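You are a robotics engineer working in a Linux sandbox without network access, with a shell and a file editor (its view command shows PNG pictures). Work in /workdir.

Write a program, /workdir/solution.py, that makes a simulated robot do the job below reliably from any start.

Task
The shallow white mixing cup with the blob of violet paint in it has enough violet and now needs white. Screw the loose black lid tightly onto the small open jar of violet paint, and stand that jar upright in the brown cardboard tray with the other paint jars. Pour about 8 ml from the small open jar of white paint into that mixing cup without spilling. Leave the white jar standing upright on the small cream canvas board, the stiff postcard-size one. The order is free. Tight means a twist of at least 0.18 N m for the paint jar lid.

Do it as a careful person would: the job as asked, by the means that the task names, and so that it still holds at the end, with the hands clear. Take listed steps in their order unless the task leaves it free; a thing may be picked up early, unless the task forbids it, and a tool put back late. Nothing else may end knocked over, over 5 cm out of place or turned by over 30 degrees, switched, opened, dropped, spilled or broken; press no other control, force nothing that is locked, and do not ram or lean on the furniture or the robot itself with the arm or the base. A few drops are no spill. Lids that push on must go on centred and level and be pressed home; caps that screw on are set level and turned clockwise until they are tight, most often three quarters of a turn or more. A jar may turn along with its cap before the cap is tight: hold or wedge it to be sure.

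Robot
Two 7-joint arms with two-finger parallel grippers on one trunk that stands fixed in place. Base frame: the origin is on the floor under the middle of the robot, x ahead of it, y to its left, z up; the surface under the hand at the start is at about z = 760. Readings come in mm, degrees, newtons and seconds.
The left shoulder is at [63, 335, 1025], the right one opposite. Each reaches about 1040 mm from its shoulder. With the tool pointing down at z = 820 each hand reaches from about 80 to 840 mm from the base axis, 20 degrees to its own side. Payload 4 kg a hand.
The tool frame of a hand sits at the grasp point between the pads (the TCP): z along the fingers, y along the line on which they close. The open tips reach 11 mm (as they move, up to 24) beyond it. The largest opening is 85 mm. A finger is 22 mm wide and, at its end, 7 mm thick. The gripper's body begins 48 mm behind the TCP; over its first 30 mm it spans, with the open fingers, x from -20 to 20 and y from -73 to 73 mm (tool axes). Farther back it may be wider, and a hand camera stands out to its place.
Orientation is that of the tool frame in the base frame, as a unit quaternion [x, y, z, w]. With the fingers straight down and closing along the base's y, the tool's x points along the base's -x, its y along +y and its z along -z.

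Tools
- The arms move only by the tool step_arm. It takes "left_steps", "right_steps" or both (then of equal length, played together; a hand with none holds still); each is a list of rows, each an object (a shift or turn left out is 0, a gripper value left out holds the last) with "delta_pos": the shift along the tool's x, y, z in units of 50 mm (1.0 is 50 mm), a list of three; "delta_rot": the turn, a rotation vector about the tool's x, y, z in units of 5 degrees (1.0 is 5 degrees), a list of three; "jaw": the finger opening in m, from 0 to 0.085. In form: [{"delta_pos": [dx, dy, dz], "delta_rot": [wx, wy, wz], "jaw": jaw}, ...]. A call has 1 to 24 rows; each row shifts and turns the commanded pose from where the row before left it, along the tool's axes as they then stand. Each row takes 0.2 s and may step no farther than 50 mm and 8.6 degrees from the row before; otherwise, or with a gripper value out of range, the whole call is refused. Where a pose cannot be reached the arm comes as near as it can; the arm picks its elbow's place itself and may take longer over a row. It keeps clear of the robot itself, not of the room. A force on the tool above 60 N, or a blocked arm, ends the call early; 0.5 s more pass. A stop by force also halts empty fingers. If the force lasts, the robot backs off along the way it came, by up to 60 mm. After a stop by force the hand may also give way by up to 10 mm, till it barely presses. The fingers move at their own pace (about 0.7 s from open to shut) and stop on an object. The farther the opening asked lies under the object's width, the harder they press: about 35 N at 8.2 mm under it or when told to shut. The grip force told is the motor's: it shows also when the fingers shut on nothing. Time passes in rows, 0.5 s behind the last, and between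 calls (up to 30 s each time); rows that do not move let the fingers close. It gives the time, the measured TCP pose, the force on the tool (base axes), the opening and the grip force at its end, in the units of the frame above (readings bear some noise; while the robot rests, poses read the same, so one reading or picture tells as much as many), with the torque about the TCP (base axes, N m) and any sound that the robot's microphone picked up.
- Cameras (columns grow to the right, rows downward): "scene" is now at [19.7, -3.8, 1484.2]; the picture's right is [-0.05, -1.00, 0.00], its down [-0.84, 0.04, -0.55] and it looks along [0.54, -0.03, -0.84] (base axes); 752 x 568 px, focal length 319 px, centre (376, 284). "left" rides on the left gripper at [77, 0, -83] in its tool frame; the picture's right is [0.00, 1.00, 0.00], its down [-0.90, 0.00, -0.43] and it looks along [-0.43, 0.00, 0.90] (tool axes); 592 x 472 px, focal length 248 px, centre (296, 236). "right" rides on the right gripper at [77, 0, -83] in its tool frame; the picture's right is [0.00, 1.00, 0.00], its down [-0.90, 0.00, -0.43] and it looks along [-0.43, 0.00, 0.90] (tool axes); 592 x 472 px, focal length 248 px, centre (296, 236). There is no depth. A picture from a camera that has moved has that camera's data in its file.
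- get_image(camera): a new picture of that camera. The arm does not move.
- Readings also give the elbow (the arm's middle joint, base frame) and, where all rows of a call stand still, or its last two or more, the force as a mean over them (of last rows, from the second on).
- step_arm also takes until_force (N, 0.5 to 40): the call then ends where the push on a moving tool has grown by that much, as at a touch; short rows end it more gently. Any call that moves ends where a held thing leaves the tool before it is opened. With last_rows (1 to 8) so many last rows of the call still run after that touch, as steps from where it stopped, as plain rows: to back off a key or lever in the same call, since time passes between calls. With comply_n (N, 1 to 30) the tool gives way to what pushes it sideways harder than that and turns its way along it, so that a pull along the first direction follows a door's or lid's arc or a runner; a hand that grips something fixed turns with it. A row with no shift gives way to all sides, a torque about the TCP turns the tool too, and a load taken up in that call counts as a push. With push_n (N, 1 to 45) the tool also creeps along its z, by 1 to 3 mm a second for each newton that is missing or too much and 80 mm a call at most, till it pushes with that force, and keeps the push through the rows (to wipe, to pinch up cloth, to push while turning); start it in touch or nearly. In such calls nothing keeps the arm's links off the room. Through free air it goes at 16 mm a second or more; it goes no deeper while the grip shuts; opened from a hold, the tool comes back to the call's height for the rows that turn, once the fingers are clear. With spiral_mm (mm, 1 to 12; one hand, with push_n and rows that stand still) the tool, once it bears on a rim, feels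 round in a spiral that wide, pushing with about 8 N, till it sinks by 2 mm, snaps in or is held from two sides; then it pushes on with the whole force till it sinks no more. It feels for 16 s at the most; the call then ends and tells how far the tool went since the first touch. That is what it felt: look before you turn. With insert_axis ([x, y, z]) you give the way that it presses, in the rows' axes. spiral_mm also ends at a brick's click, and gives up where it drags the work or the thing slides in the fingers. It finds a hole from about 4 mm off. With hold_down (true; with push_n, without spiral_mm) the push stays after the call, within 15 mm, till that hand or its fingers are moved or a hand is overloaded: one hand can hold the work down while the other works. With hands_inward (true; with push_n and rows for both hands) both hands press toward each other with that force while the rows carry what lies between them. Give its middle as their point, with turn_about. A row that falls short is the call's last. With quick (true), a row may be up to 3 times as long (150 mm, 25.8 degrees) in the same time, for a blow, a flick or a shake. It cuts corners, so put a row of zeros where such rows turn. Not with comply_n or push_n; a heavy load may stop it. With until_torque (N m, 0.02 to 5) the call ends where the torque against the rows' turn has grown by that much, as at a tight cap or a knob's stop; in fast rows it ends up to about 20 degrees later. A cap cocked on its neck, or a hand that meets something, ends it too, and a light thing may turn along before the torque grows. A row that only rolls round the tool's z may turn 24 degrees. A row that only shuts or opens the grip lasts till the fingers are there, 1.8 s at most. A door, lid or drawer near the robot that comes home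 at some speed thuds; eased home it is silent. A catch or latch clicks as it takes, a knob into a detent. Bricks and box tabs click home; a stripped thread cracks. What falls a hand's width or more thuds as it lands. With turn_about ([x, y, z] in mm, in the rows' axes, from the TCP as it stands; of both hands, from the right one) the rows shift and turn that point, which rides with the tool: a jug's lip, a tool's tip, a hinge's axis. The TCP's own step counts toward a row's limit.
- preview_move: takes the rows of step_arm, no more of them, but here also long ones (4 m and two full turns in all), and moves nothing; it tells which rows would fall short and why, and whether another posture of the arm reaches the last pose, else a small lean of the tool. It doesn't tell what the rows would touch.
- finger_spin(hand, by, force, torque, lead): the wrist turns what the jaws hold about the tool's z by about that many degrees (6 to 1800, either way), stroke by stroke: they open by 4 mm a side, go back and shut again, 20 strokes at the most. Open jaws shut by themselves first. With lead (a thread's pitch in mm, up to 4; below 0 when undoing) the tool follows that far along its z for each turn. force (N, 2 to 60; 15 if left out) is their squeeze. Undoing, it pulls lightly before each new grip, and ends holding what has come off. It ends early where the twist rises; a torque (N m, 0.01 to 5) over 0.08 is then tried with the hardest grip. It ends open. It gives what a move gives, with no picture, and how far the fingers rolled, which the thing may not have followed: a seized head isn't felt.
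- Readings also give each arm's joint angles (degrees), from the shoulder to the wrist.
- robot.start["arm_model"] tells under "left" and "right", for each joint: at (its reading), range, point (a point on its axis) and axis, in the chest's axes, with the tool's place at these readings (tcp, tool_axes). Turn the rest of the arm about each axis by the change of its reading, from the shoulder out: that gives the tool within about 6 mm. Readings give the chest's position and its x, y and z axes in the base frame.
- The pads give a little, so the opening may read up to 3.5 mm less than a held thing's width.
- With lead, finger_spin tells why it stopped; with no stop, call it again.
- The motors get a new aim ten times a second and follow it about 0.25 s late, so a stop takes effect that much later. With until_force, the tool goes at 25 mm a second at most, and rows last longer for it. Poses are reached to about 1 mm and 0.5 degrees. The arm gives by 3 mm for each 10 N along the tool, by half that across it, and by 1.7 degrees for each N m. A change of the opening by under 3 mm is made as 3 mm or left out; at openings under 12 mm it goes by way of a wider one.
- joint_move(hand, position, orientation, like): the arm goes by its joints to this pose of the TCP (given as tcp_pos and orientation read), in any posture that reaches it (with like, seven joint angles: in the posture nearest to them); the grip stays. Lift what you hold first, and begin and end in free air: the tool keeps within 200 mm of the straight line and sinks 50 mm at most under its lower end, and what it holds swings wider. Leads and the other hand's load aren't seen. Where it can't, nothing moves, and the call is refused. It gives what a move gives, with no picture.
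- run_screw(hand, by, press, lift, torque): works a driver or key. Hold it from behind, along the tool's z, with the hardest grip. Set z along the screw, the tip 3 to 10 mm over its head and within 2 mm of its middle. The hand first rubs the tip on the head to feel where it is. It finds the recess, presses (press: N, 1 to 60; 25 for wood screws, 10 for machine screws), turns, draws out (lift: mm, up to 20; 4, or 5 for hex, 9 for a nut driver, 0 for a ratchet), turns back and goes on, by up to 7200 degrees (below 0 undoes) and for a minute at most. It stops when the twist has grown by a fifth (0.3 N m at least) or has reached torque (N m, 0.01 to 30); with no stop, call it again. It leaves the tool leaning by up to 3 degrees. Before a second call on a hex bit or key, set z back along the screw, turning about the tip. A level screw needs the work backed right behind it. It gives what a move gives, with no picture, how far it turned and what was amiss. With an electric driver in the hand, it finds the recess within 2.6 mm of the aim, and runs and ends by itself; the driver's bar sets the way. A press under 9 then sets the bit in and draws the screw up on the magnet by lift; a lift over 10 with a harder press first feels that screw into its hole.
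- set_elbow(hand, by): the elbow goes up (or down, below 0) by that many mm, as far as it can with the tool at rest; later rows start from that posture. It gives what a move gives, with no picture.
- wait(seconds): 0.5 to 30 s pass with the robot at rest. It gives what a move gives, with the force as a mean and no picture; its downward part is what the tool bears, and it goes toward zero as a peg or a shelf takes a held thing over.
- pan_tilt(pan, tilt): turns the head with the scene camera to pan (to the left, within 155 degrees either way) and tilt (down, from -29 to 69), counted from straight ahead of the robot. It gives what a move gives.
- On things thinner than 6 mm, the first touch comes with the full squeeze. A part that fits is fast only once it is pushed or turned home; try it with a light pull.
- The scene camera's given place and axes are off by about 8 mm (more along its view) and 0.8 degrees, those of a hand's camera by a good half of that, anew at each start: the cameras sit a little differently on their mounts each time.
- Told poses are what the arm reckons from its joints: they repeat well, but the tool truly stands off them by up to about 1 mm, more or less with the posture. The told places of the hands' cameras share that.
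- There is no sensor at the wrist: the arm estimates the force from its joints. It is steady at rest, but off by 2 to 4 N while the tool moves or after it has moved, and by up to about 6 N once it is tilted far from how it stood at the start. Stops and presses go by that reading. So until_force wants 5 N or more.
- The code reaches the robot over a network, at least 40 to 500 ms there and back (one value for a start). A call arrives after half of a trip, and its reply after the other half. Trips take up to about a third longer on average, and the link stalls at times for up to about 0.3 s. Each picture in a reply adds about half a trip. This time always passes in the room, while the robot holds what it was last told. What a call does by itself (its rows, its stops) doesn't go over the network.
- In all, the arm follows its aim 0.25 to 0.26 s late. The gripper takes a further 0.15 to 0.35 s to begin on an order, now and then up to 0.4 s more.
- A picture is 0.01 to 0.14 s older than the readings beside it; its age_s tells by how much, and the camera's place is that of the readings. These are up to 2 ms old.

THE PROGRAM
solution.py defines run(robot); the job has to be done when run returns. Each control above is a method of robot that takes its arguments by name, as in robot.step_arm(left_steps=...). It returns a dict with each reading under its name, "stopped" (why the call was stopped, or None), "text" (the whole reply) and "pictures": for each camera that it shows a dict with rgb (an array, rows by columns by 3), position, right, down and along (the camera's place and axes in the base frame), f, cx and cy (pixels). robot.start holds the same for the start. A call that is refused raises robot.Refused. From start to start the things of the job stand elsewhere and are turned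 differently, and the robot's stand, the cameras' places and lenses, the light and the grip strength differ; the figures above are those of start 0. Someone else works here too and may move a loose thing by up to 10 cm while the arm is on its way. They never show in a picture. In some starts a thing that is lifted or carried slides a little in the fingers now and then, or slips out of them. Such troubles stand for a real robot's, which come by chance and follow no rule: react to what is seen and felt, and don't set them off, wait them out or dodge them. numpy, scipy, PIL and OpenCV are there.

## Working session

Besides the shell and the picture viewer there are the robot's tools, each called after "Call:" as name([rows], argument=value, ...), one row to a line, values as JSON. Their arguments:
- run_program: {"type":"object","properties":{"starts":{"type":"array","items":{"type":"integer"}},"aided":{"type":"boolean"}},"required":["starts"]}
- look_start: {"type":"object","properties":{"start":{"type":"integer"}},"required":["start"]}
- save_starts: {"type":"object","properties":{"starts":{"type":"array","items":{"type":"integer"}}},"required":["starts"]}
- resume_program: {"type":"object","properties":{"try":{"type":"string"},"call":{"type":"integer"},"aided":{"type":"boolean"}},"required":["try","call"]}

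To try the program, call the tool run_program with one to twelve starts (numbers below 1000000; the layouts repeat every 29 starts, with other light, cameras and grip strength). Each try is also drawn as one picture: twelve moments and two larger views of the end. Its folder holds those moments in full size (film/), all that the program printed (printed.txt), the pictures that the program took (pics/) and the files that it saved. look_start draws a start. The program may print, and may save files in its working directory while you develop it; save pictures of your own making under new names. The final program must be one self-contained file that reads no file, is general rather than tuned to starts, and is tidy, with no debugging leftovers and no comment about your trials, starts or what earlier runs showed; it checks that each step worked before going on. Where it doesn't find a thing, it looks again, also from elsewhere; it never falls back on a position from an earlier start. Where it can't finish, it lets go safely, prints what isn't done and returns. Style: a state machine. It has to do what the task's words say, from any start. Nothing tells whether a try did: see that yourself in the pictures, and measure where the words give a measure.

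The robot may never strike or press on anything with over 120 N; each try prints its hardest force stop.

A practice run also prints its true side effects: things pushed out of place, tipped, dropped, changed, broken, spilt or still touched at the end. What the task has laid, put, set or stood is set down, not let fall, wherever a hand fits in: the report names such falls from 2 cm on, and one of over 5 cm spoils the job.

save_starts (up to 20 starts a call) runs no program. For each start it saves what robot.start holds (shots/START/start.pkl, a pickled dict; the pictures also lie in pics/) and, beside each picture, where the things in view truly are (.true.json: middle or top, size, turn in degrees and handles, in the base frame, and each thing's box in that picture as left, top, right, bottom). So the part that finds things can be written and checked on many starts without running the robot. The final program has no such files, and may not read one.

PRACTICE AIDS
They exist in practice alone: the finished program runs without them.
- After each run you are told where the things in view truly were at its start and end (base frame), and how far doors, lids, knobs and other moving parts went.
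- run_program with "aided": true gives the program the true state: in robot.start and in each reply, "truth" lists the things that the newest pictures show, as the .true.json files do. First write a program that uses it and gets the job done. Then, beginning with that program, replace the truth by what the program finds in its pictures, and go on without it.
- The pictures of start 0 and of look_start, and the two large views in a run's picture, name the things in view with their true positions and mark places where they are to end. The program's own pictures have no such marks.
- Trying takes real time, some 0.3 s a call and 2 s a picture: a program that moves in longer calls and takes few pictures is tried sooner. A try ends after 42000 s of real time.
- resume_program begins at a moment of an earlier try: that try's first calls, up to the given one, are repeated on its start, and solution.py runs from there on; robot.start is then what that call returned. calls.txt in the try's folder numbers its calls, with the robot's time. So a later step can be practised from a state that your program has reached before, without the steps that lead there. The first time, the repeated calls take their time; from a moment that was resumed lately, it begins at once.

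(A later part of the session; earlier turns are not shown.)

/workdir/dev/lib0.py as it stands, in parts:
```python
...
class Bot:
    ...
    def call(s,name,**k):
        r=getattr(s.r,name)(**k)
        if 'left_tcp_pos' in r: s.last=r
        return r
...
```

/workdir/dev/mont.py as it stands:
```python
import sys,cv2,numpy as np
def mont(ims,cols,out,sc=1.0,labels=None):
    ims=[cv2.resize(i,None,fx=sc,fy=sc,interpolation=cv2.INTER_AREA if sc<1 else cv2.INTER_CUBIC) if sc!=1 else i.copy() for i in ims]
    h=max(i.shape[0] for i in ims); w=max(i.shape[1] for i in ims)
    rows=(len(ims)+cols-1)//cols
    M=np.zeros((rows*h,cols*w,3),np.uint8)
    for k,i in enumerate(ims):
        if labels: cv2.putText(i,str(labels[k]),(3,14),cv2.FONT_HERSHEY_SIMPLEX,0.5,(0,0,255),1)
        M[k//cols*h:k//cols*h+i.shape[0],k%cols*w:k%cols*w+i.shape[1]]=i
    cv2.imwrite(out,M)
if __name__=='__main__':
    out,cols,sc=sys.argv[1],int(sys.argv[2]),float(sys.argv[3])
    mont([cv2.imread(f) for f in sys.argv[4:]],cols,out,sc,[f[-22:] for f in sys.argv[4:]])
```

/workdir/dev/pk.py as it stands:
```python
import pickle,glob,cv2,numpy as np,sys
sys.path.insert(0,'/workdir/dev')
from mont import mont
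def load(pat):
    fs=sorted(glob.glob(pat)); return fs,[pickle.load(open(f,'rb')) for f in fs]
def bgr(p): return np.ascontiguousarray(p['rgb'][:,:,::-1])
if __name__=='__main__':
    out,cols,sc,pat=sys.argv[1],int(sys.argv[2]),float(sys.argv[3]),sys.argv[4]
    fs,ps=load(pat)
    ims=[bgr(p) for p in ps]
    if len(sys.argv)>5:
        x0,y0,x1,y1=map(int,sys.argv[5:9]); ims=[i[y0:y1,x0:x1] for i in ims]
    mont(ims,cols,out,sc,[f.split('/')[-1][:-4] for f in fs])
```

View /workdir/dev/a.png

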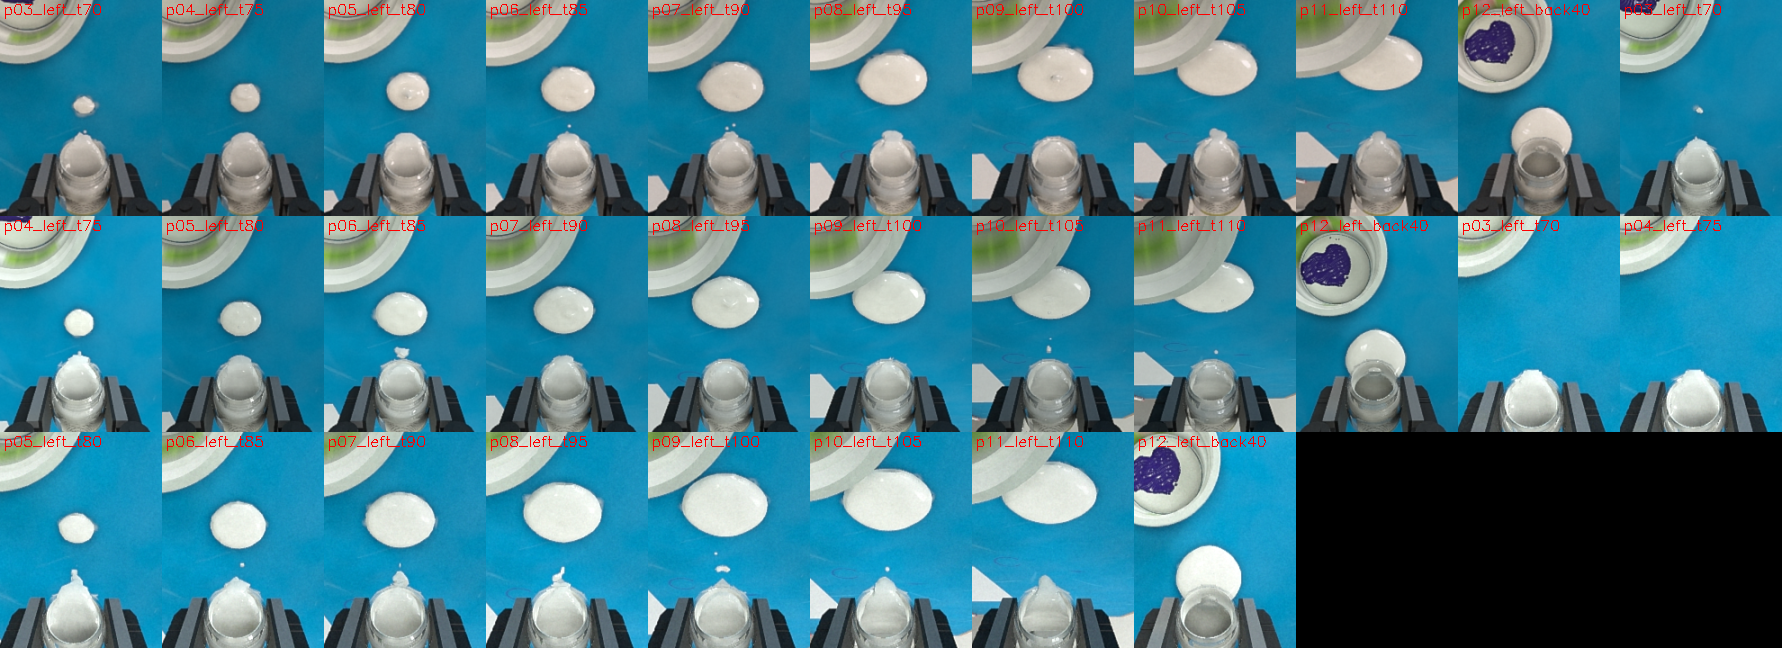

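View /workdir/dev/b.png

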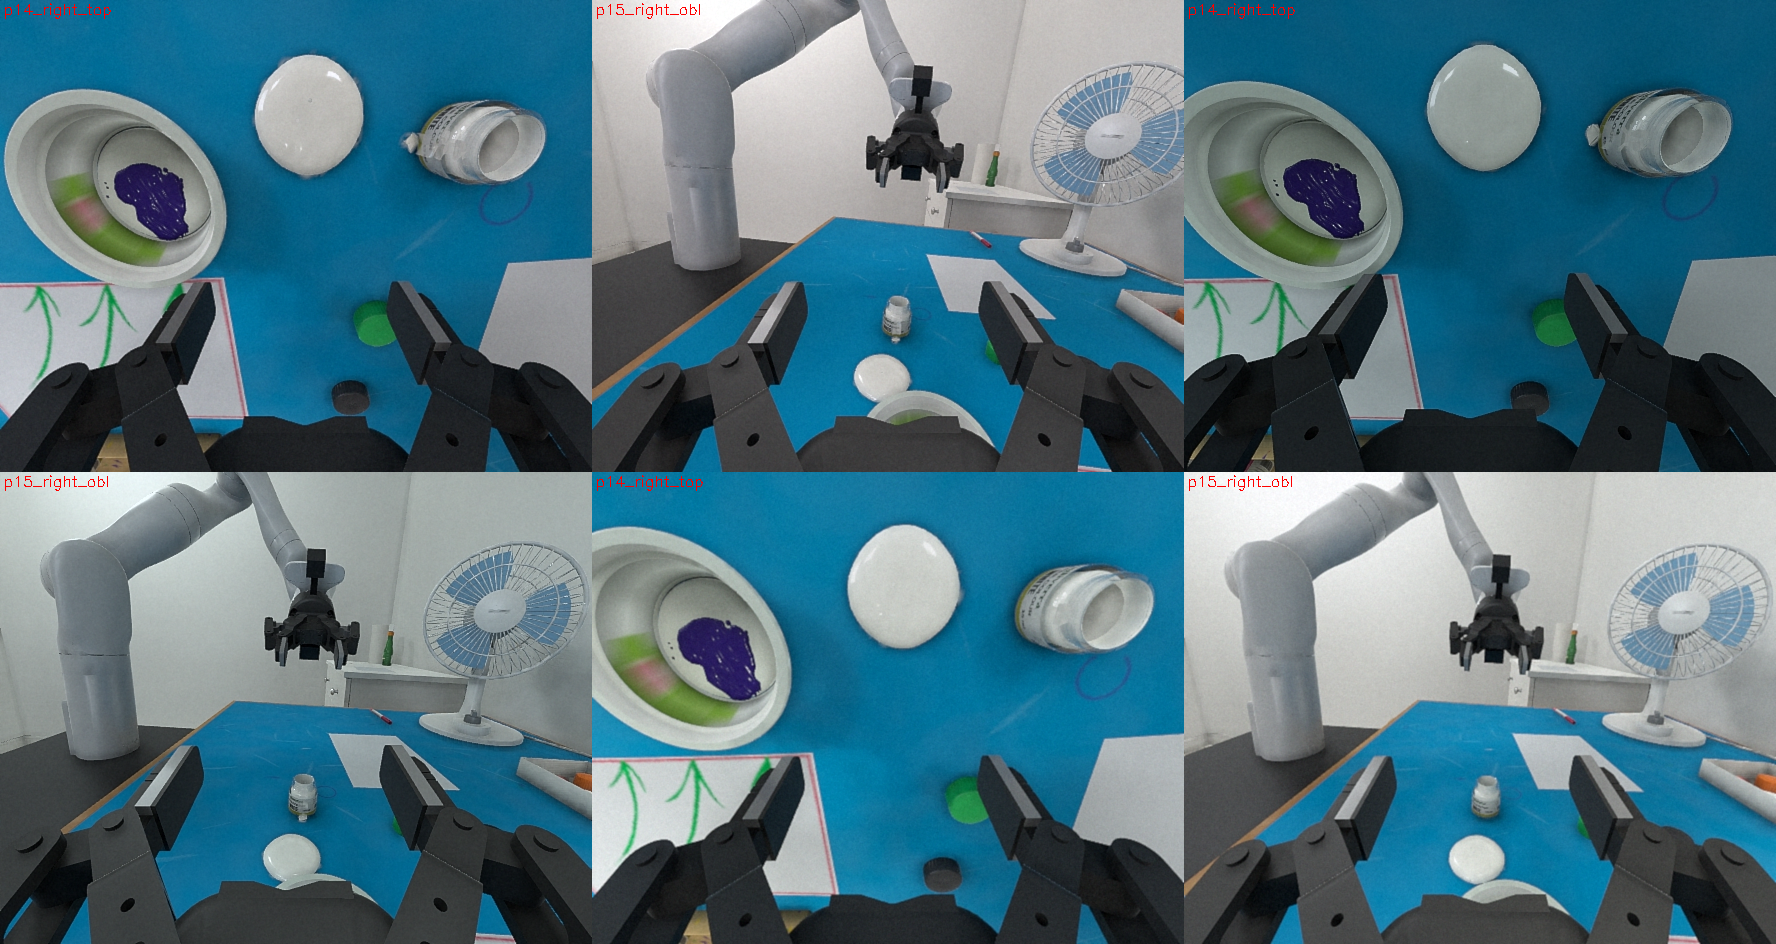

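```bash
cd /workdir; cat > dev/dome.py <<'E'
import sys; sys.path.insert(0,'dev')
from pk import *
from scipy.optimize import least_squares
def proj(p,X):
    d=X-p['position']; z=d@p['along']
    return np.stack([p['cx']+p['f']*(d@p['right'])/z,p['cy']+p['f']*(d@p['down'])/z],-1)
def pts(c,R,H,n=2.5):
    t=np.linspace(0,np.pi/2,12); r=R*np.cos(t)**(2/n); z=H*np.sin(t)**(2/n)
    a=np.linspace(0,2*np.pi,72,endpoint=False)
    return np.stack([c[0]+np.outer(r,np.cos(a)),c[1]+np.outer(r,np.sin(a)),c[2]+np.outer(z,0*a+1)],-1).reshape(-1,3)
A=np.linspace(0,2*np.pi,36,endpoint=False); D=np.stack([np.cos(A),np.sin(A)],1)
from math import gamma
for s in [8,37,66]:
    fs,ps=load(f'runs/005_start{s}/p*.pkl')
    for f,p in zip(fs,ps):
        if not any(k in f for k in['t75','t80','t85','t90','t95','t100','top','obl']): continue
        im=p['rgb'].astype(float)
        u=proj(p,np.array([400,103,763.])).round().astype(int)
        w=im[u[1]-3:u[1]+4,u[0]-3:u[0]+4,0].mean()
        m=(im[...,0]>w*0.55).astype(np.uint8)
        m=cv2.morphologyEx(m,cv2.MORPH_OPEN,cv2.getStructuringElement(cv2.MORPH_ELLIPSE,(17,17)))
        n,l=cv2.connectedComponents(m); k=l[u[1],u[0]]
        if k==0: continue
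        yy,xx=np.nonzero(l==k); sup=(np.stack([xx+.5,yy+.5],1)@D.T).max(0)+.35
        def res(x): return np.r_[(proj(p,pts([x[0],x[1],760],x[2],x[3]))@D.T).max(0)-sup,(x[3]-8)*.02]
        r=least_squares(res,[400,100,20,8],loss='soft_l1')
        R,H=r.x[2:]; n=2.5
        t=np.linspace(0,1,200); V=np.trapezoid(2*np.pi*t*(1-t**n)**(1/n),t)*R*R*H/1000
        el=np.degrees(np.arcsin((p['position'][2]-763)/np.linalg.norm(p['position']-[400,103,763])))
        print(s,f.split('/')[-1],r.x.round(1),'rms',np.sqrt((r.fun**2).mean()).round(2),'V',round(V,1),'el',round(el))
E
python3 dev/dome.py
cat > dev/kin.py <<'E'
import numpy as np,pickle,re
from scipy.spatial.transform import Rotation as Rot
class Arm:
    def __init__(s,m,chest):
        s.q0=np.radians(m['at']); s.P=np.array(m['point'])+chest; s.A=np.array(m['axis']); s.A/=np.linalg.norm(s.A,axis=1)[:,None]
        s.tcp=np.array(m['tcp'])+chest; s.R=Rot.from_matrix(np.array(m['tool_axes']).T).as_matrix()
    def fk(s,q):
        R=np.eye(3); t=np.zeros(3); P=[];A=[]
        for i in range(7):
            P.append(R@s.P[i]+t); A.append(R@s.A[i])
            Q=Rot.from_rotvec(s.A[i]*(q[i]-s.q0[i])).as_matrix()
            t=t+R@(s.P[i]-Q@s.P[i]); R=R@Q
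        return R@s.tcp+t,R@s.R,np.array(P),np.array(A)
    def track(s,q,p,R,n=30,W=np.ones(7)):
        p0,R0,_,_=s.fk(q); rv=Rot.from_matrix(R@R0.T).as_rotvec()
        for i in list(range(1,n+1))+[n,n]:
            a,B,P,A=s.fk(q)
            e=np.r_[(p0+(p-p0)*i/n-a)/1000,Rot.from_matrix(Rot.from_rotvec(rv*i/n).as_matrix()@R0@B.T).as_rotvec()]
            J=np.vstack([np.cross(A,(a-P)/1000).T,A.T])
            q=q+W*(np.linalg.pinv(J*W)@e)
        return q
if __name__=='__main__':
  for run,s in(('003_start0',0),('005_start8',8)):
    d=pickle.load(open(f'shots/{s}/start.pkl','rb'))
    arms={h:Arm(d['arm_model'][h],np.array(d['chest position'])) for h in('left','right')}
    q={h:arms[h].q0 for h in arms}
    for l in open(f'runs/{run}/printed.txt'):
        m=re.match(r'move (\w+) .* J (\[.*?\])',l)
        if m:
            h=m[1]; qq=np.radians(eval(m[2])); p,R,P,_=arms[h].fk(qq)
            e=arms[h].track(q[h],p,R); print(h[0],np.degrees(qq-q[h]).round(0).astype(int),np.degrees(e-qq).round(0).astype(int),P[3].round())
            q[h]=qq
E
python3 dev/kin.py
```

```text
8 p04_left_t75.pkl [399.8 140.1 142.5 135.6] rms 33.65 V 6482.1 el 62
8 p05_left_t80.pkl [402.9 105.  -12.1   0.7] rms 0.38 V 0.2 el 59
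8 p06_left_t85.pkl [402.7 105.8  18.4   6.4] rms 0.28 V 5.1 el 54
8 p07_left_t90.pkl [402.3 104.9  22.4   1.9] rms 0.3 V 2.3 el 49
8 p08_left_t95.pkl [402.4 103.5  24.2   4.8] rms 0.35 V 6.6 el 46
8 p09_left_t100.pkl [402.3 102.7  25.8   5.6] rms 0.37 V 8.8 el 42
8 p14_right_top.pkl [401.  106.3  24.5   8. ] rms 0.63 V 11.3 el 88
8 p15_right_obl.pkl [407.1  97.   29.4  16.5] rms 3.62 V 33.7 el 46
37 p04_left_t75.pkl [398.2 105.2 -10.5   8.7] rms 0.3 V 2.3 el 64
37 p05_left_t80.pkl [399.2 104.7  14.6   3.9] rms 0.29 V 2.0 el 59
37 p06_left_t85.pkl [399.  104.6  17.6   2.6] rms 0.35 V 1.9 el 55
37 p07_left_t90.pkl [398.7 105.   20.1   1. ] rms 0.32 V 0.9 el 50
37 p08_left_t95.pkl [398.7 104.6  21.3   3.5] rms 0.5 V 3.7 el 47
37 p09_left_t100.pkl [445.6  89.6  71.1   1.6] rms 22.92 V 18.7 el 43
37 p14_right_top.pkl [401.5 106.8  24.5   8. ] rms 0.5 V 11.3 el 89
37 p15_right_obl.pkl [423.2 103.2  40.8   1.4] rms 6.47 V 5.3 el 46
66 p04_left_t75.pkl [402.6 109.6  10.6   4.5] rms 0.19 V 1.2 el 62
66 p05_left_t80.pkl [402.9 110.1  14.4   2.4] rms 0.22 V 1.2 el 58
66 p06_left_t85.pkl [403.2 109.1  17.7   5.3] rms 0.24 V 3.9 el 54
66 p07_left_t90.pkl [402.5 108.6  19.4   5. ] rms 0.27 V 4.4 el 49
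66 p08_left_t95.pkl [402.3 107.1  21.4   7.1] rms 0.45 V 7.7 el 46
66 p09_left_t100.pkl [448.5  90.3  71.4   1.5] rms 21.92 V 18.4 el 42
66 p14_right_top.pkl [398.1 101.6  24.7   8. ] rms 0.78 V 11.5 el 89
66 p15_right_obl.pkl [401.  103.8  25.1  15.1] rms 1.07 V 22.4 el 45
l [ 26  -5  -5  52  -8 -47  -6] [0 0 0 0 0 0 0] [ 152.  198. 1414.]
l [ -3  -3 -10  10  -1 -10  -2] [ 4  1  6  0 -4  2  5] [ 146.  221. 1422.]
l [ 20  13  12 -14 -11  15  -5] [ -8  -5 -13   0   9  -5 -10] [ 125.  117. 1382.]
l [-38  16  -4 -53   5  35   4] [0 0 0 0 0 0 0] [ 311.  146. 1308.]
l [ -2   7  -5   6  -6 -12   4] [0 0 0 0 0 0 0] [ 344.  135. 1266.]
l [ -9  19  32 -53 -30  37 -19] [ -4  -6 -33   0  30  -9  -5] [ 426.  157. 1138.]
l [10  1  2 18  0 -4  8] [ 0  0 -1  0  1 -1  0] [ 393.   95. 1132.]
r [ -2  26   5 -28   8   2  12] [ 0  0  1  0 -1  0  0] [ 378. -291. 1297.]
r [ -1   4   1  11   2 -14  -3] [0 0 0 0 0 0 0] [ 396. -292. 1275.]
r [ -1 -17  -2  15  -4   2  -3] [-1  0 -1  0  1  0 -1] [ 312. -308. 1361.]
l [ 12 -20  18  57  22  -5  49] [0 0 0 0 0 0 0] [ 296.   76. 1263.]
l [-62   5 -34  18  12  18 -30] [ 3 10 11  0  1  9 11] [ 416.  419. 1231.]
l [  2  12 -10   6 -13  -8   7] [0 0 0 0 0 0 0] [ 453.  412. 1152.]
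r [-20   5   3  15   5 -17  17] [0 0 0 0 0 0 0] [ 152. -449. 1418.]
l [-50  26   9  36 -58 -19  11] [0 0 0 0 0 0 0] [ 277.  545. 1315.]
l [ 1 15  1 -2  0 -9  9] [ 1  0  1  0 -1  0  1] [ 326.  585. 1228.]
l [ -2   7 -11   2   2 -14  -3] [ 5 -3  8  0 -8  6  8] [ 331.  612. 1180.]
l [-1 -7 -2  2  0  4 -5] [0 0 0 0 0 0 0] [ 311.  600. 1229.]
l [  4   4  -6   4  -8 -11   4] [0 0 0 0 0 0 0] [ 340.  588. 1205.]
l [ 25 -30  13   2   6  -6 -31] [ 0  0  1  0 -1  0  1] [ 291.  406. 1369.]
l [ 49  -8  35  -9  34   9 -53] [ 1  0  1  0 -1  0  1] [ 229.  231. 1397.]
l [ 13   3   9  -6   8   8 -12] [-1  0 -1  0  1  0 -1] [ 218.  179. 1385.]
l [ 5  2  2 -3  4  4 -5] [0 0 0 0 0 0 0] [ 215.  157. 1376.]
l [ 4  2  2 -3  3  4 -4] [0 0 0 0 0 0 0] [ 211.  135. 1366.]
l [ 3  3  1 -4  2  5 -4] [0 0 0 0 0 0 0] [ 212.  111. 1350.]
l [ 3  3  1 -3  2  4 -3] [0 0 0 0 0 0 0] [ 209.   89. 1336.]
l [ 2  3  1 -3  1  5 -3] [0 0 0 0 0 0 0] [ 207.   69. 1320.]
l [ 1  3  1 -4  1  5 -1] [0 0 0 0 0 0 0] [ 208.   51. 1303.]
l [ 1  3  1 -4  1  5 -2] [0 0 0 0 0 0 0] [ 208.   34. 1285.]
l [ 2  4  2 -4  1  5 -1] [-1  0 -1  0  1  0 -1] [ 202.   13. 1263.]
l [-23 -24 -12  27 -14 -36  21] [ 1  0  1  0 -1  0  1] [ 220.  181. 1385.]
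l [-47  -1 -33  13 -30 -16  46] [ 2  0  3  0 -3  1  2] [ 268.  346. 1390.]
l [-42  38 -27   1 -13   0  45] [ 0  0  0  0  1  0 -1] [ 330.  610. 1186.]
l [-4 -4  6 -5  8 13 -5] [ 0  0  0  0 -1  0  1] [ 301.  619. 1214.]
l [ 1  7  2 -2  1 -3  4] [0 0 0 0 0 0 0] [ 320.  630. 1166.]
l [ -8 -22  -3  -2   2  22 -14] [0 0 0 0 0 0 0] [ 230.  592. 1307.]
r [ 63  24  15 -22  13   0 -45] [0 0 0 0 0 0 0] [ 349. -269. 1325.]
r [ 14  15   6 -11   5  -5  -7] [0 0 0 0 0 0 0] [ 384. -169. 1240.]
r [-69  58 -33  45 -48 -44  23] [ 0  1 -1  0  6  0 -6] [ 336. -586.  837.]
r [-1  2  0  4 -4 -8 -4] [ 0  0  0  0 -1  0  0] [ 327. -589.  827.]
r [ 0  0  0  1 -1 -3 -1] [0 0 0 0 0 0 0] [ 326. -589.  827.]
```

```bash
cd /workdir; cat > dev/fing.py <<'E'
import sys; sys.path.insert(0,'dev')
from pk import *
from scipy.spatial.transform import Rotation as Rot
ims=[];T=[]
for s in range(32):
    d=pickle.load(open(f'shots/{s}/start.pkl','rb'))
    for h in('left','right'):
        p=d['pictures'][h]; R=Rot.from_quat(d[h+'_orientation']).as_matrix()
        T.append(np.r_[R.T@(p['position']-d[h+'_tcp_pos']),R.T@p['along']]); ims.append(p['rgb'])
T=np.array(T); print(T.mean(0),T.std(0))
med=np.median(np.array(ims),0).astype(np.uint8)
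c=T.mean(0)[:3]; al=T.mean(0)[3:]; al/=np.linalg.norm(al); ri=np.array([0,1.,0]); do=np.cross(al,ri)
def pr(X):
    d=np.array(X)-c; return np.array([296+247.9*(d@ri)/(d@al),236+247.9*(d@do)/(d@al)])
out=[]
for im in (med,ims[0]):
    b=cv2.resize(np.clip((im[260:472,0:320,::-1]/255.)**.6*255,0,255).astype(np.uint8),None,fx=5,fy=5,interpolation=cv2.INTER_CUBIC)
    for x in(-11,11):
        for y in(-42.5,-49.5):
            for z in(11,-26.5):
                u=(pr([x,y,z])-[0,260])*5; cv2.circle(b,tuple(u.round().astype(int)),4,(0,0,255),-1)
    out.append(b)
mont(out,1,'dev/a.png',0.9)
E
python3 dev/fing.py
```

```text
[ 7.67758599e+01  9.57934291e-02 -8.33320342e+01 -4.30222867e-01
 -1.76389617e-04  9.02725399e-01] [7.33929214e-01 7.47979500e-01 1.83063962e-01 1.12872244e-03
 9.33350682e-04 5.39060299e-04]
```

View /workdir/dev/a.png

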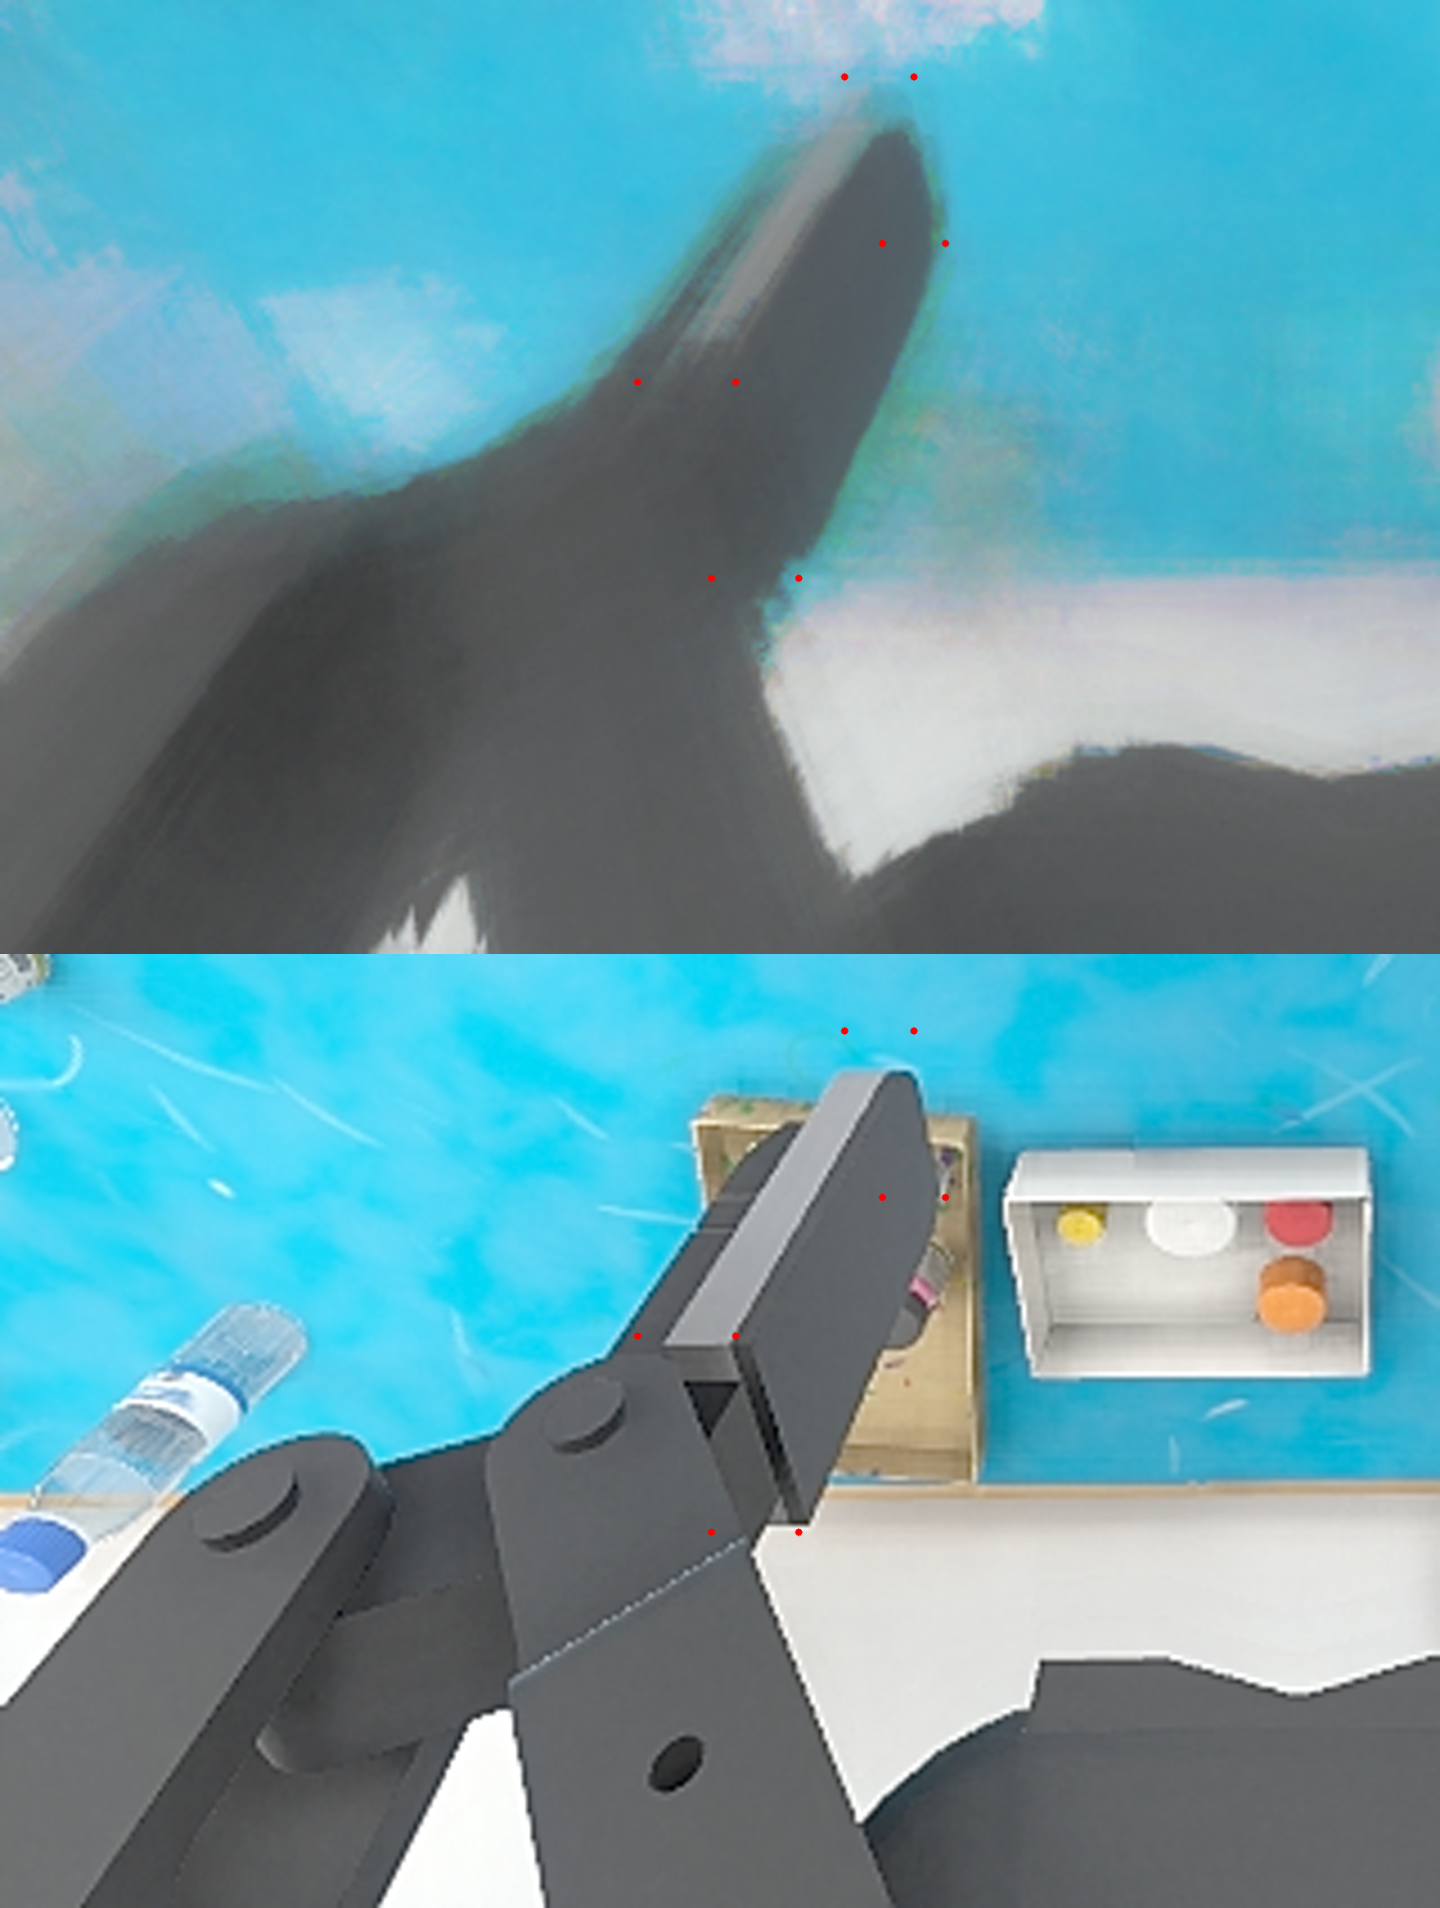

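```bash
cd /workdir; cat > dev/fing2.py <<'E'
import sys; sys.path.insert(0,'dev')
from pk import *
from scipy.spatial.transform import Rotation as Rot
from scipy.optimize import least_squares
from scipy.ndimage import map_coordinates as mc
import scipy.sparse as sp
fs,ps=load('runs/004_start8/p*left*.pkl')
T=[]
for p in ps:
    d=p['last']; R=Rot.from_quat(d['left_orientation']).as_matrix(); T.append(np.r_[R.T@(p['position']-d['left_tcp_pos']),R.T@p['along']])
T=np.array(T); print(T.mean(0).round(3),T.std(0).round(3)); print(T[:6].round(2))
ims=[]
for f in sorted(glob.glob('shots/*/start.pkl'),key=lambda f:int(f.split('/')[1])):
    d=pickle.load(open(f,'rb'))
    for h in('left','right'): ims.append(cv2.GaussianBlur(d['pictures'][h]['rgb'].max(2).astype(np.float32),(0,0),.8))
C=np.array([76.8,0,-83.3]); al=np.array([-.4302,0,.9027]); al/=np.linalg.norm(al); ri=np.array([0,1.,0]); B=np.array([ri,np.cross(al,ri),al])
def pr(X,e):
    d=(X-C-e[:3])@Rot.from_rotvec(np.radians(e[3:])).as_matrix()@B.T
    return np.array([295.5,235.5])+247.9*d[...,:2]/d[...,2:]
def bp(u,v,ax,val):
    u,v=u/4.5,(v-954)/4.5+260
    r=B.T@np.array([(u-296)/247.9,(v-236)/247.9,1]); return C+r*(val-C[ax])/r[ax]
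# clockwise round the finger: dark on the right-hand side when walking
S=np.array([[bp(10,1690,0,13.5),bp(250,1458,0,13.5)],[bp(395,1464,0,7),bp(488,1440,0,7)],[bp(625,1342,0,6),bp(735,1180,0,6)],[bp(800,1122,0,11),bp(832,1078,0,11)],
 [bp(842,1071,0,11),bp(900,1071,0,11)],[bp(921,1095,1,-42.5),bp(936,1185,1,-42.5)],[bp(928,1245,1,-42.5),bp(815,1510,1,-42.5)],[bp(760,1565,0,-19),bp(850,1800,0,-19)],
 [bp(1045,1661,2,-48),bp(1160,1658,2,-48)],[bp(1180,1662,2,-48),bp(1285,1692,2,-48)]])
print(S.round(1))
t=np.linspace(0.08,.92,6)[:,None]
def samples(S,e):
    S2=np.concatenate([S,(S*[1,-1,1])[:,::-1]])
    X=S2[:,None,0]*(1-t)+S2[:,None,1]*t
    d=pr(S2[:,1],e)-pr(S2[:,0],e); n=np.stack([d[:,1],-d[:,0]],1); n/=np.linalg.norm(n,axis=1)[:,None]
    return pr(X,e).reshape(-1,2),np.repeat(n,len(t),0)
def edges(im,u,n,reach):
    o=np.arange(-reach-1,reach+1.01,.25); P=u[:,None]+n[:,None]*o[:,None]
    v=mc(im,[P[...,1],P[...,0]],order=3,mode='nearest',prefilter=False); g=v[:,4:]-v[:,:-4]; o=o[2:-2]
    k=g[:,1:-1].argmax(1)+1; i=np.arange(len(u)); a,b,c=g[i,k-1],g[i,k],g[i,k+1]
    off=o[k]+.25*np.clip(.5*(a-c)/np.minimum(a-2*b+c,-1e-6),-1,1)
    return u+n*off[:,None],(b>10)&(k>1)&(k<len(o)-2)
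def fit(im,S):
    G=np.stack(np.meshgrid(*[np.arange(-9,9.1,1.)]*3),-1).reshape(-1,3)
    S2=np.concatenate([S,(S*[1,-1,1])[:,::-1]]); X=(S2[:,None,0]*(1-t)+S2[:,None,1]*t).reshape(-1,3)
    U=pr(X[None]-G[:,None],np.zeros(6)); n=samples(S,np.zeros(6))[1]
    f=lambda P:mc(im,[P[...,1],P[...,0]],order=1,mode='nearest')
    sc=np.clip(f(U+2*n)-f(U-2*n),-10,50).mean(1); e=np.r_[G[sc.argmax()],0,0,0]
    for reach in(4,3,2):
        q,ok=edges(im,*samples(S,e),reach)
        def res(e):
            u,n=samples(S,e); return np.r_[((q-u)*n).sum(1)*ok,e[3:]*.5]
        e=least_squares(res,e,loss='soft_l1',f_scale=.3).x
    return e,q,ok
if __name__=='__main__':
  for it in range(3):
    F=[fit(im,S) for im in ims]; E=np.array([f[0] for f in F]); N=len(F)
    def res(x):
        S1=x[:S.size].reshape(S.shape); E1=x[S.size:].reshape(N,6); r=[]
        for f,e in zip(F,E1):
            u,n=samples(S1,e); r.append(np.r_[((f[1]-u)*n).sum(1)*f[2],e[:3]*.03,e[3:]*.3])
        return np.r_[np.concatenate(r),(S1-S).ravel()*.1,(S1[5:7,:,1]+42.5).ravel()*30]
    m=len(S)*2*len(t)+6
    sparsity=sp.bmat([[np.ones((N*m,S.size)),sp.block_diag([np.ones((m,6))]*N)],[np.ones((S.size+4,S.size)),None]])
    r=least_squares(res,np.r_[S.ravel(),E.ravel()],jac_sparsity=sparsity,loss='soft_l1',f_scale=.3,max_nfev=25,x_scale='jac')
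    S=r.x[:S.size].reshape(S.shape); E=r.x[S.size:].reshape(N,6)
    R=r.fun[:N*m].reshape(N,m)[:,:-6].reshape(N,2,-1,len(t))
    print(it,'mean',E.mean(0).round(2),'sd',E.std(0).round(2),'res',np.sqrt((R**2).mean((0,1,3))).round(2),'ok',np.mean([f[2] for f in F]).round(2))
  print(S.round(2).tolist()); np.save('dev/S.npy',S); np.save('dev/E.npy',E); print(np.abs(E).max(0))
E
time python3 dev/fing2.py
```

```text
[ 7.7810e+01  6.1000e-01 -8.2989e+01 -4.3000e-01  1.0000e-03  9.0300e-01] [0.278 0.172 0.749 0.001 0.001 0.001]
[[ 77.46   0.84 -81.46  -0.43   0.     0.9 ]
 [ 77.63   0.66 -82.4   -0.43   0.     0.9 ]
 [ 78.02   0.6  -82.12  -0.43   0.     0.9 ]
 [ 77.83   0.44 -82.05  -0.43  -0.     0.9 ]
 [ 77.73   0.67 -82.22  -0.43  -0.     0.9 ]
 [ 77.68   0.25 -82.43  -0.43   0.     0.9 ]]
[[[ 13.5 -67.4 -50.5]
  [ 13.5 -66.3 -37.7]]

 [[  7.  -63.  -33.5]
  [  7.  -58.  -31.7]]

 [[  6.  -54.  -22.7]
  [  6.  -54.1  -5.1]]

 [[ 11.  -48.   -3.1]
  [ 11.  -47.7   3.3]]

 [[ 11.  -47.2   4.4]
  [ 11.  -41.6   4.4]]

 [[  3.9 -42.5   9.8]
  [ -7.6 -42.5   9.1]]

 [[-11.6 -42.5   4.6]
  [-11.9 -42.5 -24. ]]

 [[-19.  -48.5 -24.1]
  [-19.  -34.4 -40.7]]

 [[ 11.4 -15.4 -48. ]
  [ 11.7  -9.2 -48. ]]

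 [[ 11.3  -8.2 -48. ]
  [  8.5  -2.6 -48. ]]]
0 mean [-1.24  0.12  2.4   0.04 -0.11  0.03] sd [3.05 3.11 4.67 0.32 0.72 0.36] res [0.36 0.36 0.26 0.64 0.72 0.18 0.25 0.55 0.12 0.24] ok 0.59
1 mean [-0.99  0.34  1.88  0.12  0.03  0.1 ] sd [3.05 3.6  4.67 0.64 0.36 0.63] res [0.32 0.36 0.2  0.43 0.32 0.16 0.26 0.58 0.1  0.17] ok 0.85
2 mean [-1.05  0.18  2.11  0.05  0.01  0.04] sd [3.11 3.1  4.56 0.3  0.24 0.28] res [0.19 0.44 0.2  0.38 0.31 0.15 0.25 0.58 0.1  0.12] ok 0.86
[[[11.31, -71.9, -51.65], [10.81, -73.89, -39.76]], [[6.3, -64.23, -31.44], [6.64, -59.14, -29.63]], [[6.03, -55.83, -22.78], [6.13, -55.64, -5.19]], [[8.85, -50.04, 2.8], [8.44, -50.44, 3.17]], [[10.08, -46.54, 8.47], [9.78, -42.64, 8.77]], [[3.94, -42.5, 11.96], [-7.56, -42.5, 11.94]], [[-11.68, -42.5, 4.58], [-11.77, -42.5, -23.99]], [[3.12, -46.23, -26.22], [-10.9, -36.12, -39.99]], [[9.57, -15.4, -47.33], [9.49, -9.2, -47.29]], [[9.46, -8.64, -47.1], [9.47, -3.67, -48.39]]]
[ 8.55849042  8.33381666 10.93035075  0.73857752  0.82133973  0.77557718]
real	0m57.296s
user	0m54.713s
sys	0m0.983s
```

```bash
cd /workdir; python3 - <<'E'
import re
s=open('dev/fing2.py').read()
s=s.replace("print(S.round(1))","S=(np.load('dev/S.npy')+[.85,0,-1.5])[[0,1,2,4,5,6,8,9]]")
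s=s.replace("(S1-S).ravel()*.1,(S1[5:7,:,1]+42.5).ravel()*30]","(S1-S).ravel()*.1,(S1[4:6,:,1]+42.5).ravel()*30,(S1[4,:,2]-10.5)*10,(S1[5,:,0]+10.9)*10]").replace("S.size+4","S.size+8").replace("np.save('dev/S.npy',S)","np.save('dev/S2.npy',S)").replace("max_nfev=25","max_nfev=60").replace("print(T[:6].round(2))","")
open('dev/fing3.py','w').write(s)
E
python3 dev/fing3.py
cat > dev/col.py <<'E'
import pickle,json,cv2,numpy as np
acc={}
for s in range(32):
    d=pickle.load(open(f'shots/{s}/start.pkl','rb'))
    for c,p in d['pictures'].items():
        hsv=cv2.cvtColor(cv2.GaussianBlur(p['rgb'].astype(np.float32)/255,(0,0),.8),cv2.COLOR_RGB2HSV)
        tb=(abs(hsv[...,0]-197)<18)&(hsv[...,1]>.6); lev=np.median(hsv[...,2][tb])
        acc.setdefault('table',[]).append([np.median(hsv[...,0][tb]),np.median(hsv[...,1][tb]),lev])
        acc.setdefault('table p3',[]).append([np.percentile(hsv[...,0][tb],97),np.percentile(hsv[...,1][tb],3),np.percentile(hsv[...,2][tb],3)/lev])
        for t in json.load(open(f'shots/{s}/pics/000_{c}.true.json'))['things']:
            X=np.array(t.get('centre',t.get('top')),float)
            n=t['name']
            if n=='paint tray':
                a=np.radians(t['yaw']); X+=[50*np.cos(a)-27*np.sin(a),50*np.sin(a)+27*np.cos(a),0]
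            elif 'box' not in t: continue
            if n in('violet paint jar','white paint jar'): X[2]=794
            if n=='paint jar lid': X[2]+=5
            D=X-p['position']; u=int(p['cx']+p['f']*(D@p['right'])/(D@p['along'])); v=int(p['cy']+p['f']*(D@p['down'])/(D@p['along']))
            if c!='scene' and 0<=v<275 and 0<=u<592: acc.setdefault(n,[]).append(hsv[v,u]/[1,1,lev])
for k,v in acc.items():
    v=np.array(v)
    if len(v)>5: print(f'{k:28s}',len(v),*[np.percentile(v[:,i],[3,25,50,75,97]).round(2 if i else 0) for i in range(3)])
E
python3 dev/col.py
```

```text
[ 7.7810e+01  6.1000e-01 -8.2989e+01 -4.3000e-01  1.0000e-03  9.0300e-01] [0.278 0.172 0.749 0.001 0.001 0.001]
0 mean [-0.12  0.39  0.45  0.14 -0.02  0.11] sd [3.05 3.77 4.66 0.74 0.4  0.69] res [0.17 0.37 0.23 0.28 0.14 0.26 0.1  0.18] ok 0.89
1 mean [-0.11  0.39  0.45  0.14 -0.03  0.11] sd [3.04 3.77 4.66 0.75 0.4  0.7 ] res [0.18 0.32 0.23 0.29 0.14 0.26 0.1  0.19] ok 0.9
2 mean [-0.12  0.4   0.45  0.14 -0.02  0.11] sd [3.05 3.83 4.67 0.78 0.41 0.72] res [0.17 0.31 0.23 0.28 0.14 0.26 0.1  0.19] ok 0.9
[[[12.24, -71.83, -53.12], [11.69, -73.85, -41.25]], [[7.17, -64.26, -32.88], [7.63, -59.1, -31.3]], [[6.76, -55.92, -24.28], [6.94, -55.64, -6.7]], [[10.68, -46.55, 7.31], [10.29, -42.7, 7.72]], [[4.62, -42.5, 10.5], [-6.45, -42.5, 10.5]], [[-10.89, -42.5, 2.87], [-10.91, -42.5, -25.24]], [[10.64, -15.4, -48.88], [10.58, -9.19, -48.85]], [[10.52, -8.68, -48.65], [10.57, -3.7, -49.92]]]
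[ 7.65801056 18.39296435 10.69107275  5.86914031  2.79097075  5.39127786]
table                        96 [193. 195. 196. 197. 198.] [0.89 0.9  0.91 0.91 0.93] [0.53 0.61 0.68 0.75 0.88]
table p3                     96 [195. 197. 198. 199. 200.] [0.73 0.76 0.77 0.78 0.8 ] [0.76 0.8  0.81 0.83 0.85]
mixing cup                   54 [ 93. 247. 250. 251. 252.] [0.06 0.56 0.6  0.63 0.68] [0.44 0.48 0.53 0.58 1.04]
postcard-size canvas board   43 [ 32.  47.  59.  77. 181.] [0.   0.03 0.04 0.07 0.1 ] [1.12 1.19 1.25 1.3  1.37]
bottle cap                   60 [141. 142. 143. 145. 156.] [0.73 0.76 0.78 0.8  0.88] [0.62 0.89 0.94 0.96 1.01]
spare mixing cup             40 [ 47.  72.  87. 121. 196.] [0.01 0.04 0.06 0.07 0.15] [0.85 1.17 1.25 1.29 1.37]
paint jar lid                43 [ 41. 193. 206. 217. 239.] [0.01 0.04 0.06 0.12 0.62] [0.29 0.32 0.34 0.35 0.64]
grass painting               60 [116. 140. 151. 177. 202.] [0.01 0.05 0.09 0.14 0.28] [1.04 1.12 1.2  1.24 1.31]
round paintbrush             21 [196. 203. 252. 335. 345.] [0.17 0.25 0.37 0.41 0.85] [0.59 0.68 0.8  0.85 1.15]
blank drawing sheet          42 [ 61. 174. 195. 205. 225.] [0.01 0.03 0.04 0.06 0.11] [1.09 1.15 1.17 1.18 1.21]
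white paint jar              46 [ 50.  68. 103. 167. 199.] [0.02 0.03 0.05 0.07 0.11] [0.85 0.96 1.03 1.12 1.24]
violet paint jar             35 [203. 248. 251. 253. 258.] [0.46 0.63 0.7  0.75 0.87] [0.54 0.61 0.7  0.76 1.13]
wide flat paintbrush         10 [ 71. 171. 191. 197. 199.] [0.04 0.1  0.15 0.68 0.89] [0.65 0.74 0.79 0.83 0.88]
fine liner brush             10 [183. 184. 186. 193. 195.] [0.61 0.67 0.67 0.81 0.91] [0.59 0.66 0.67 0.71 0.9 ]
brush rest                   7 [ 43.  53.  61.  77. 109.] [0.02 0.03 0.05 0.08 0.14] [0.9  0.93 0.94 1.12 1.28]
```

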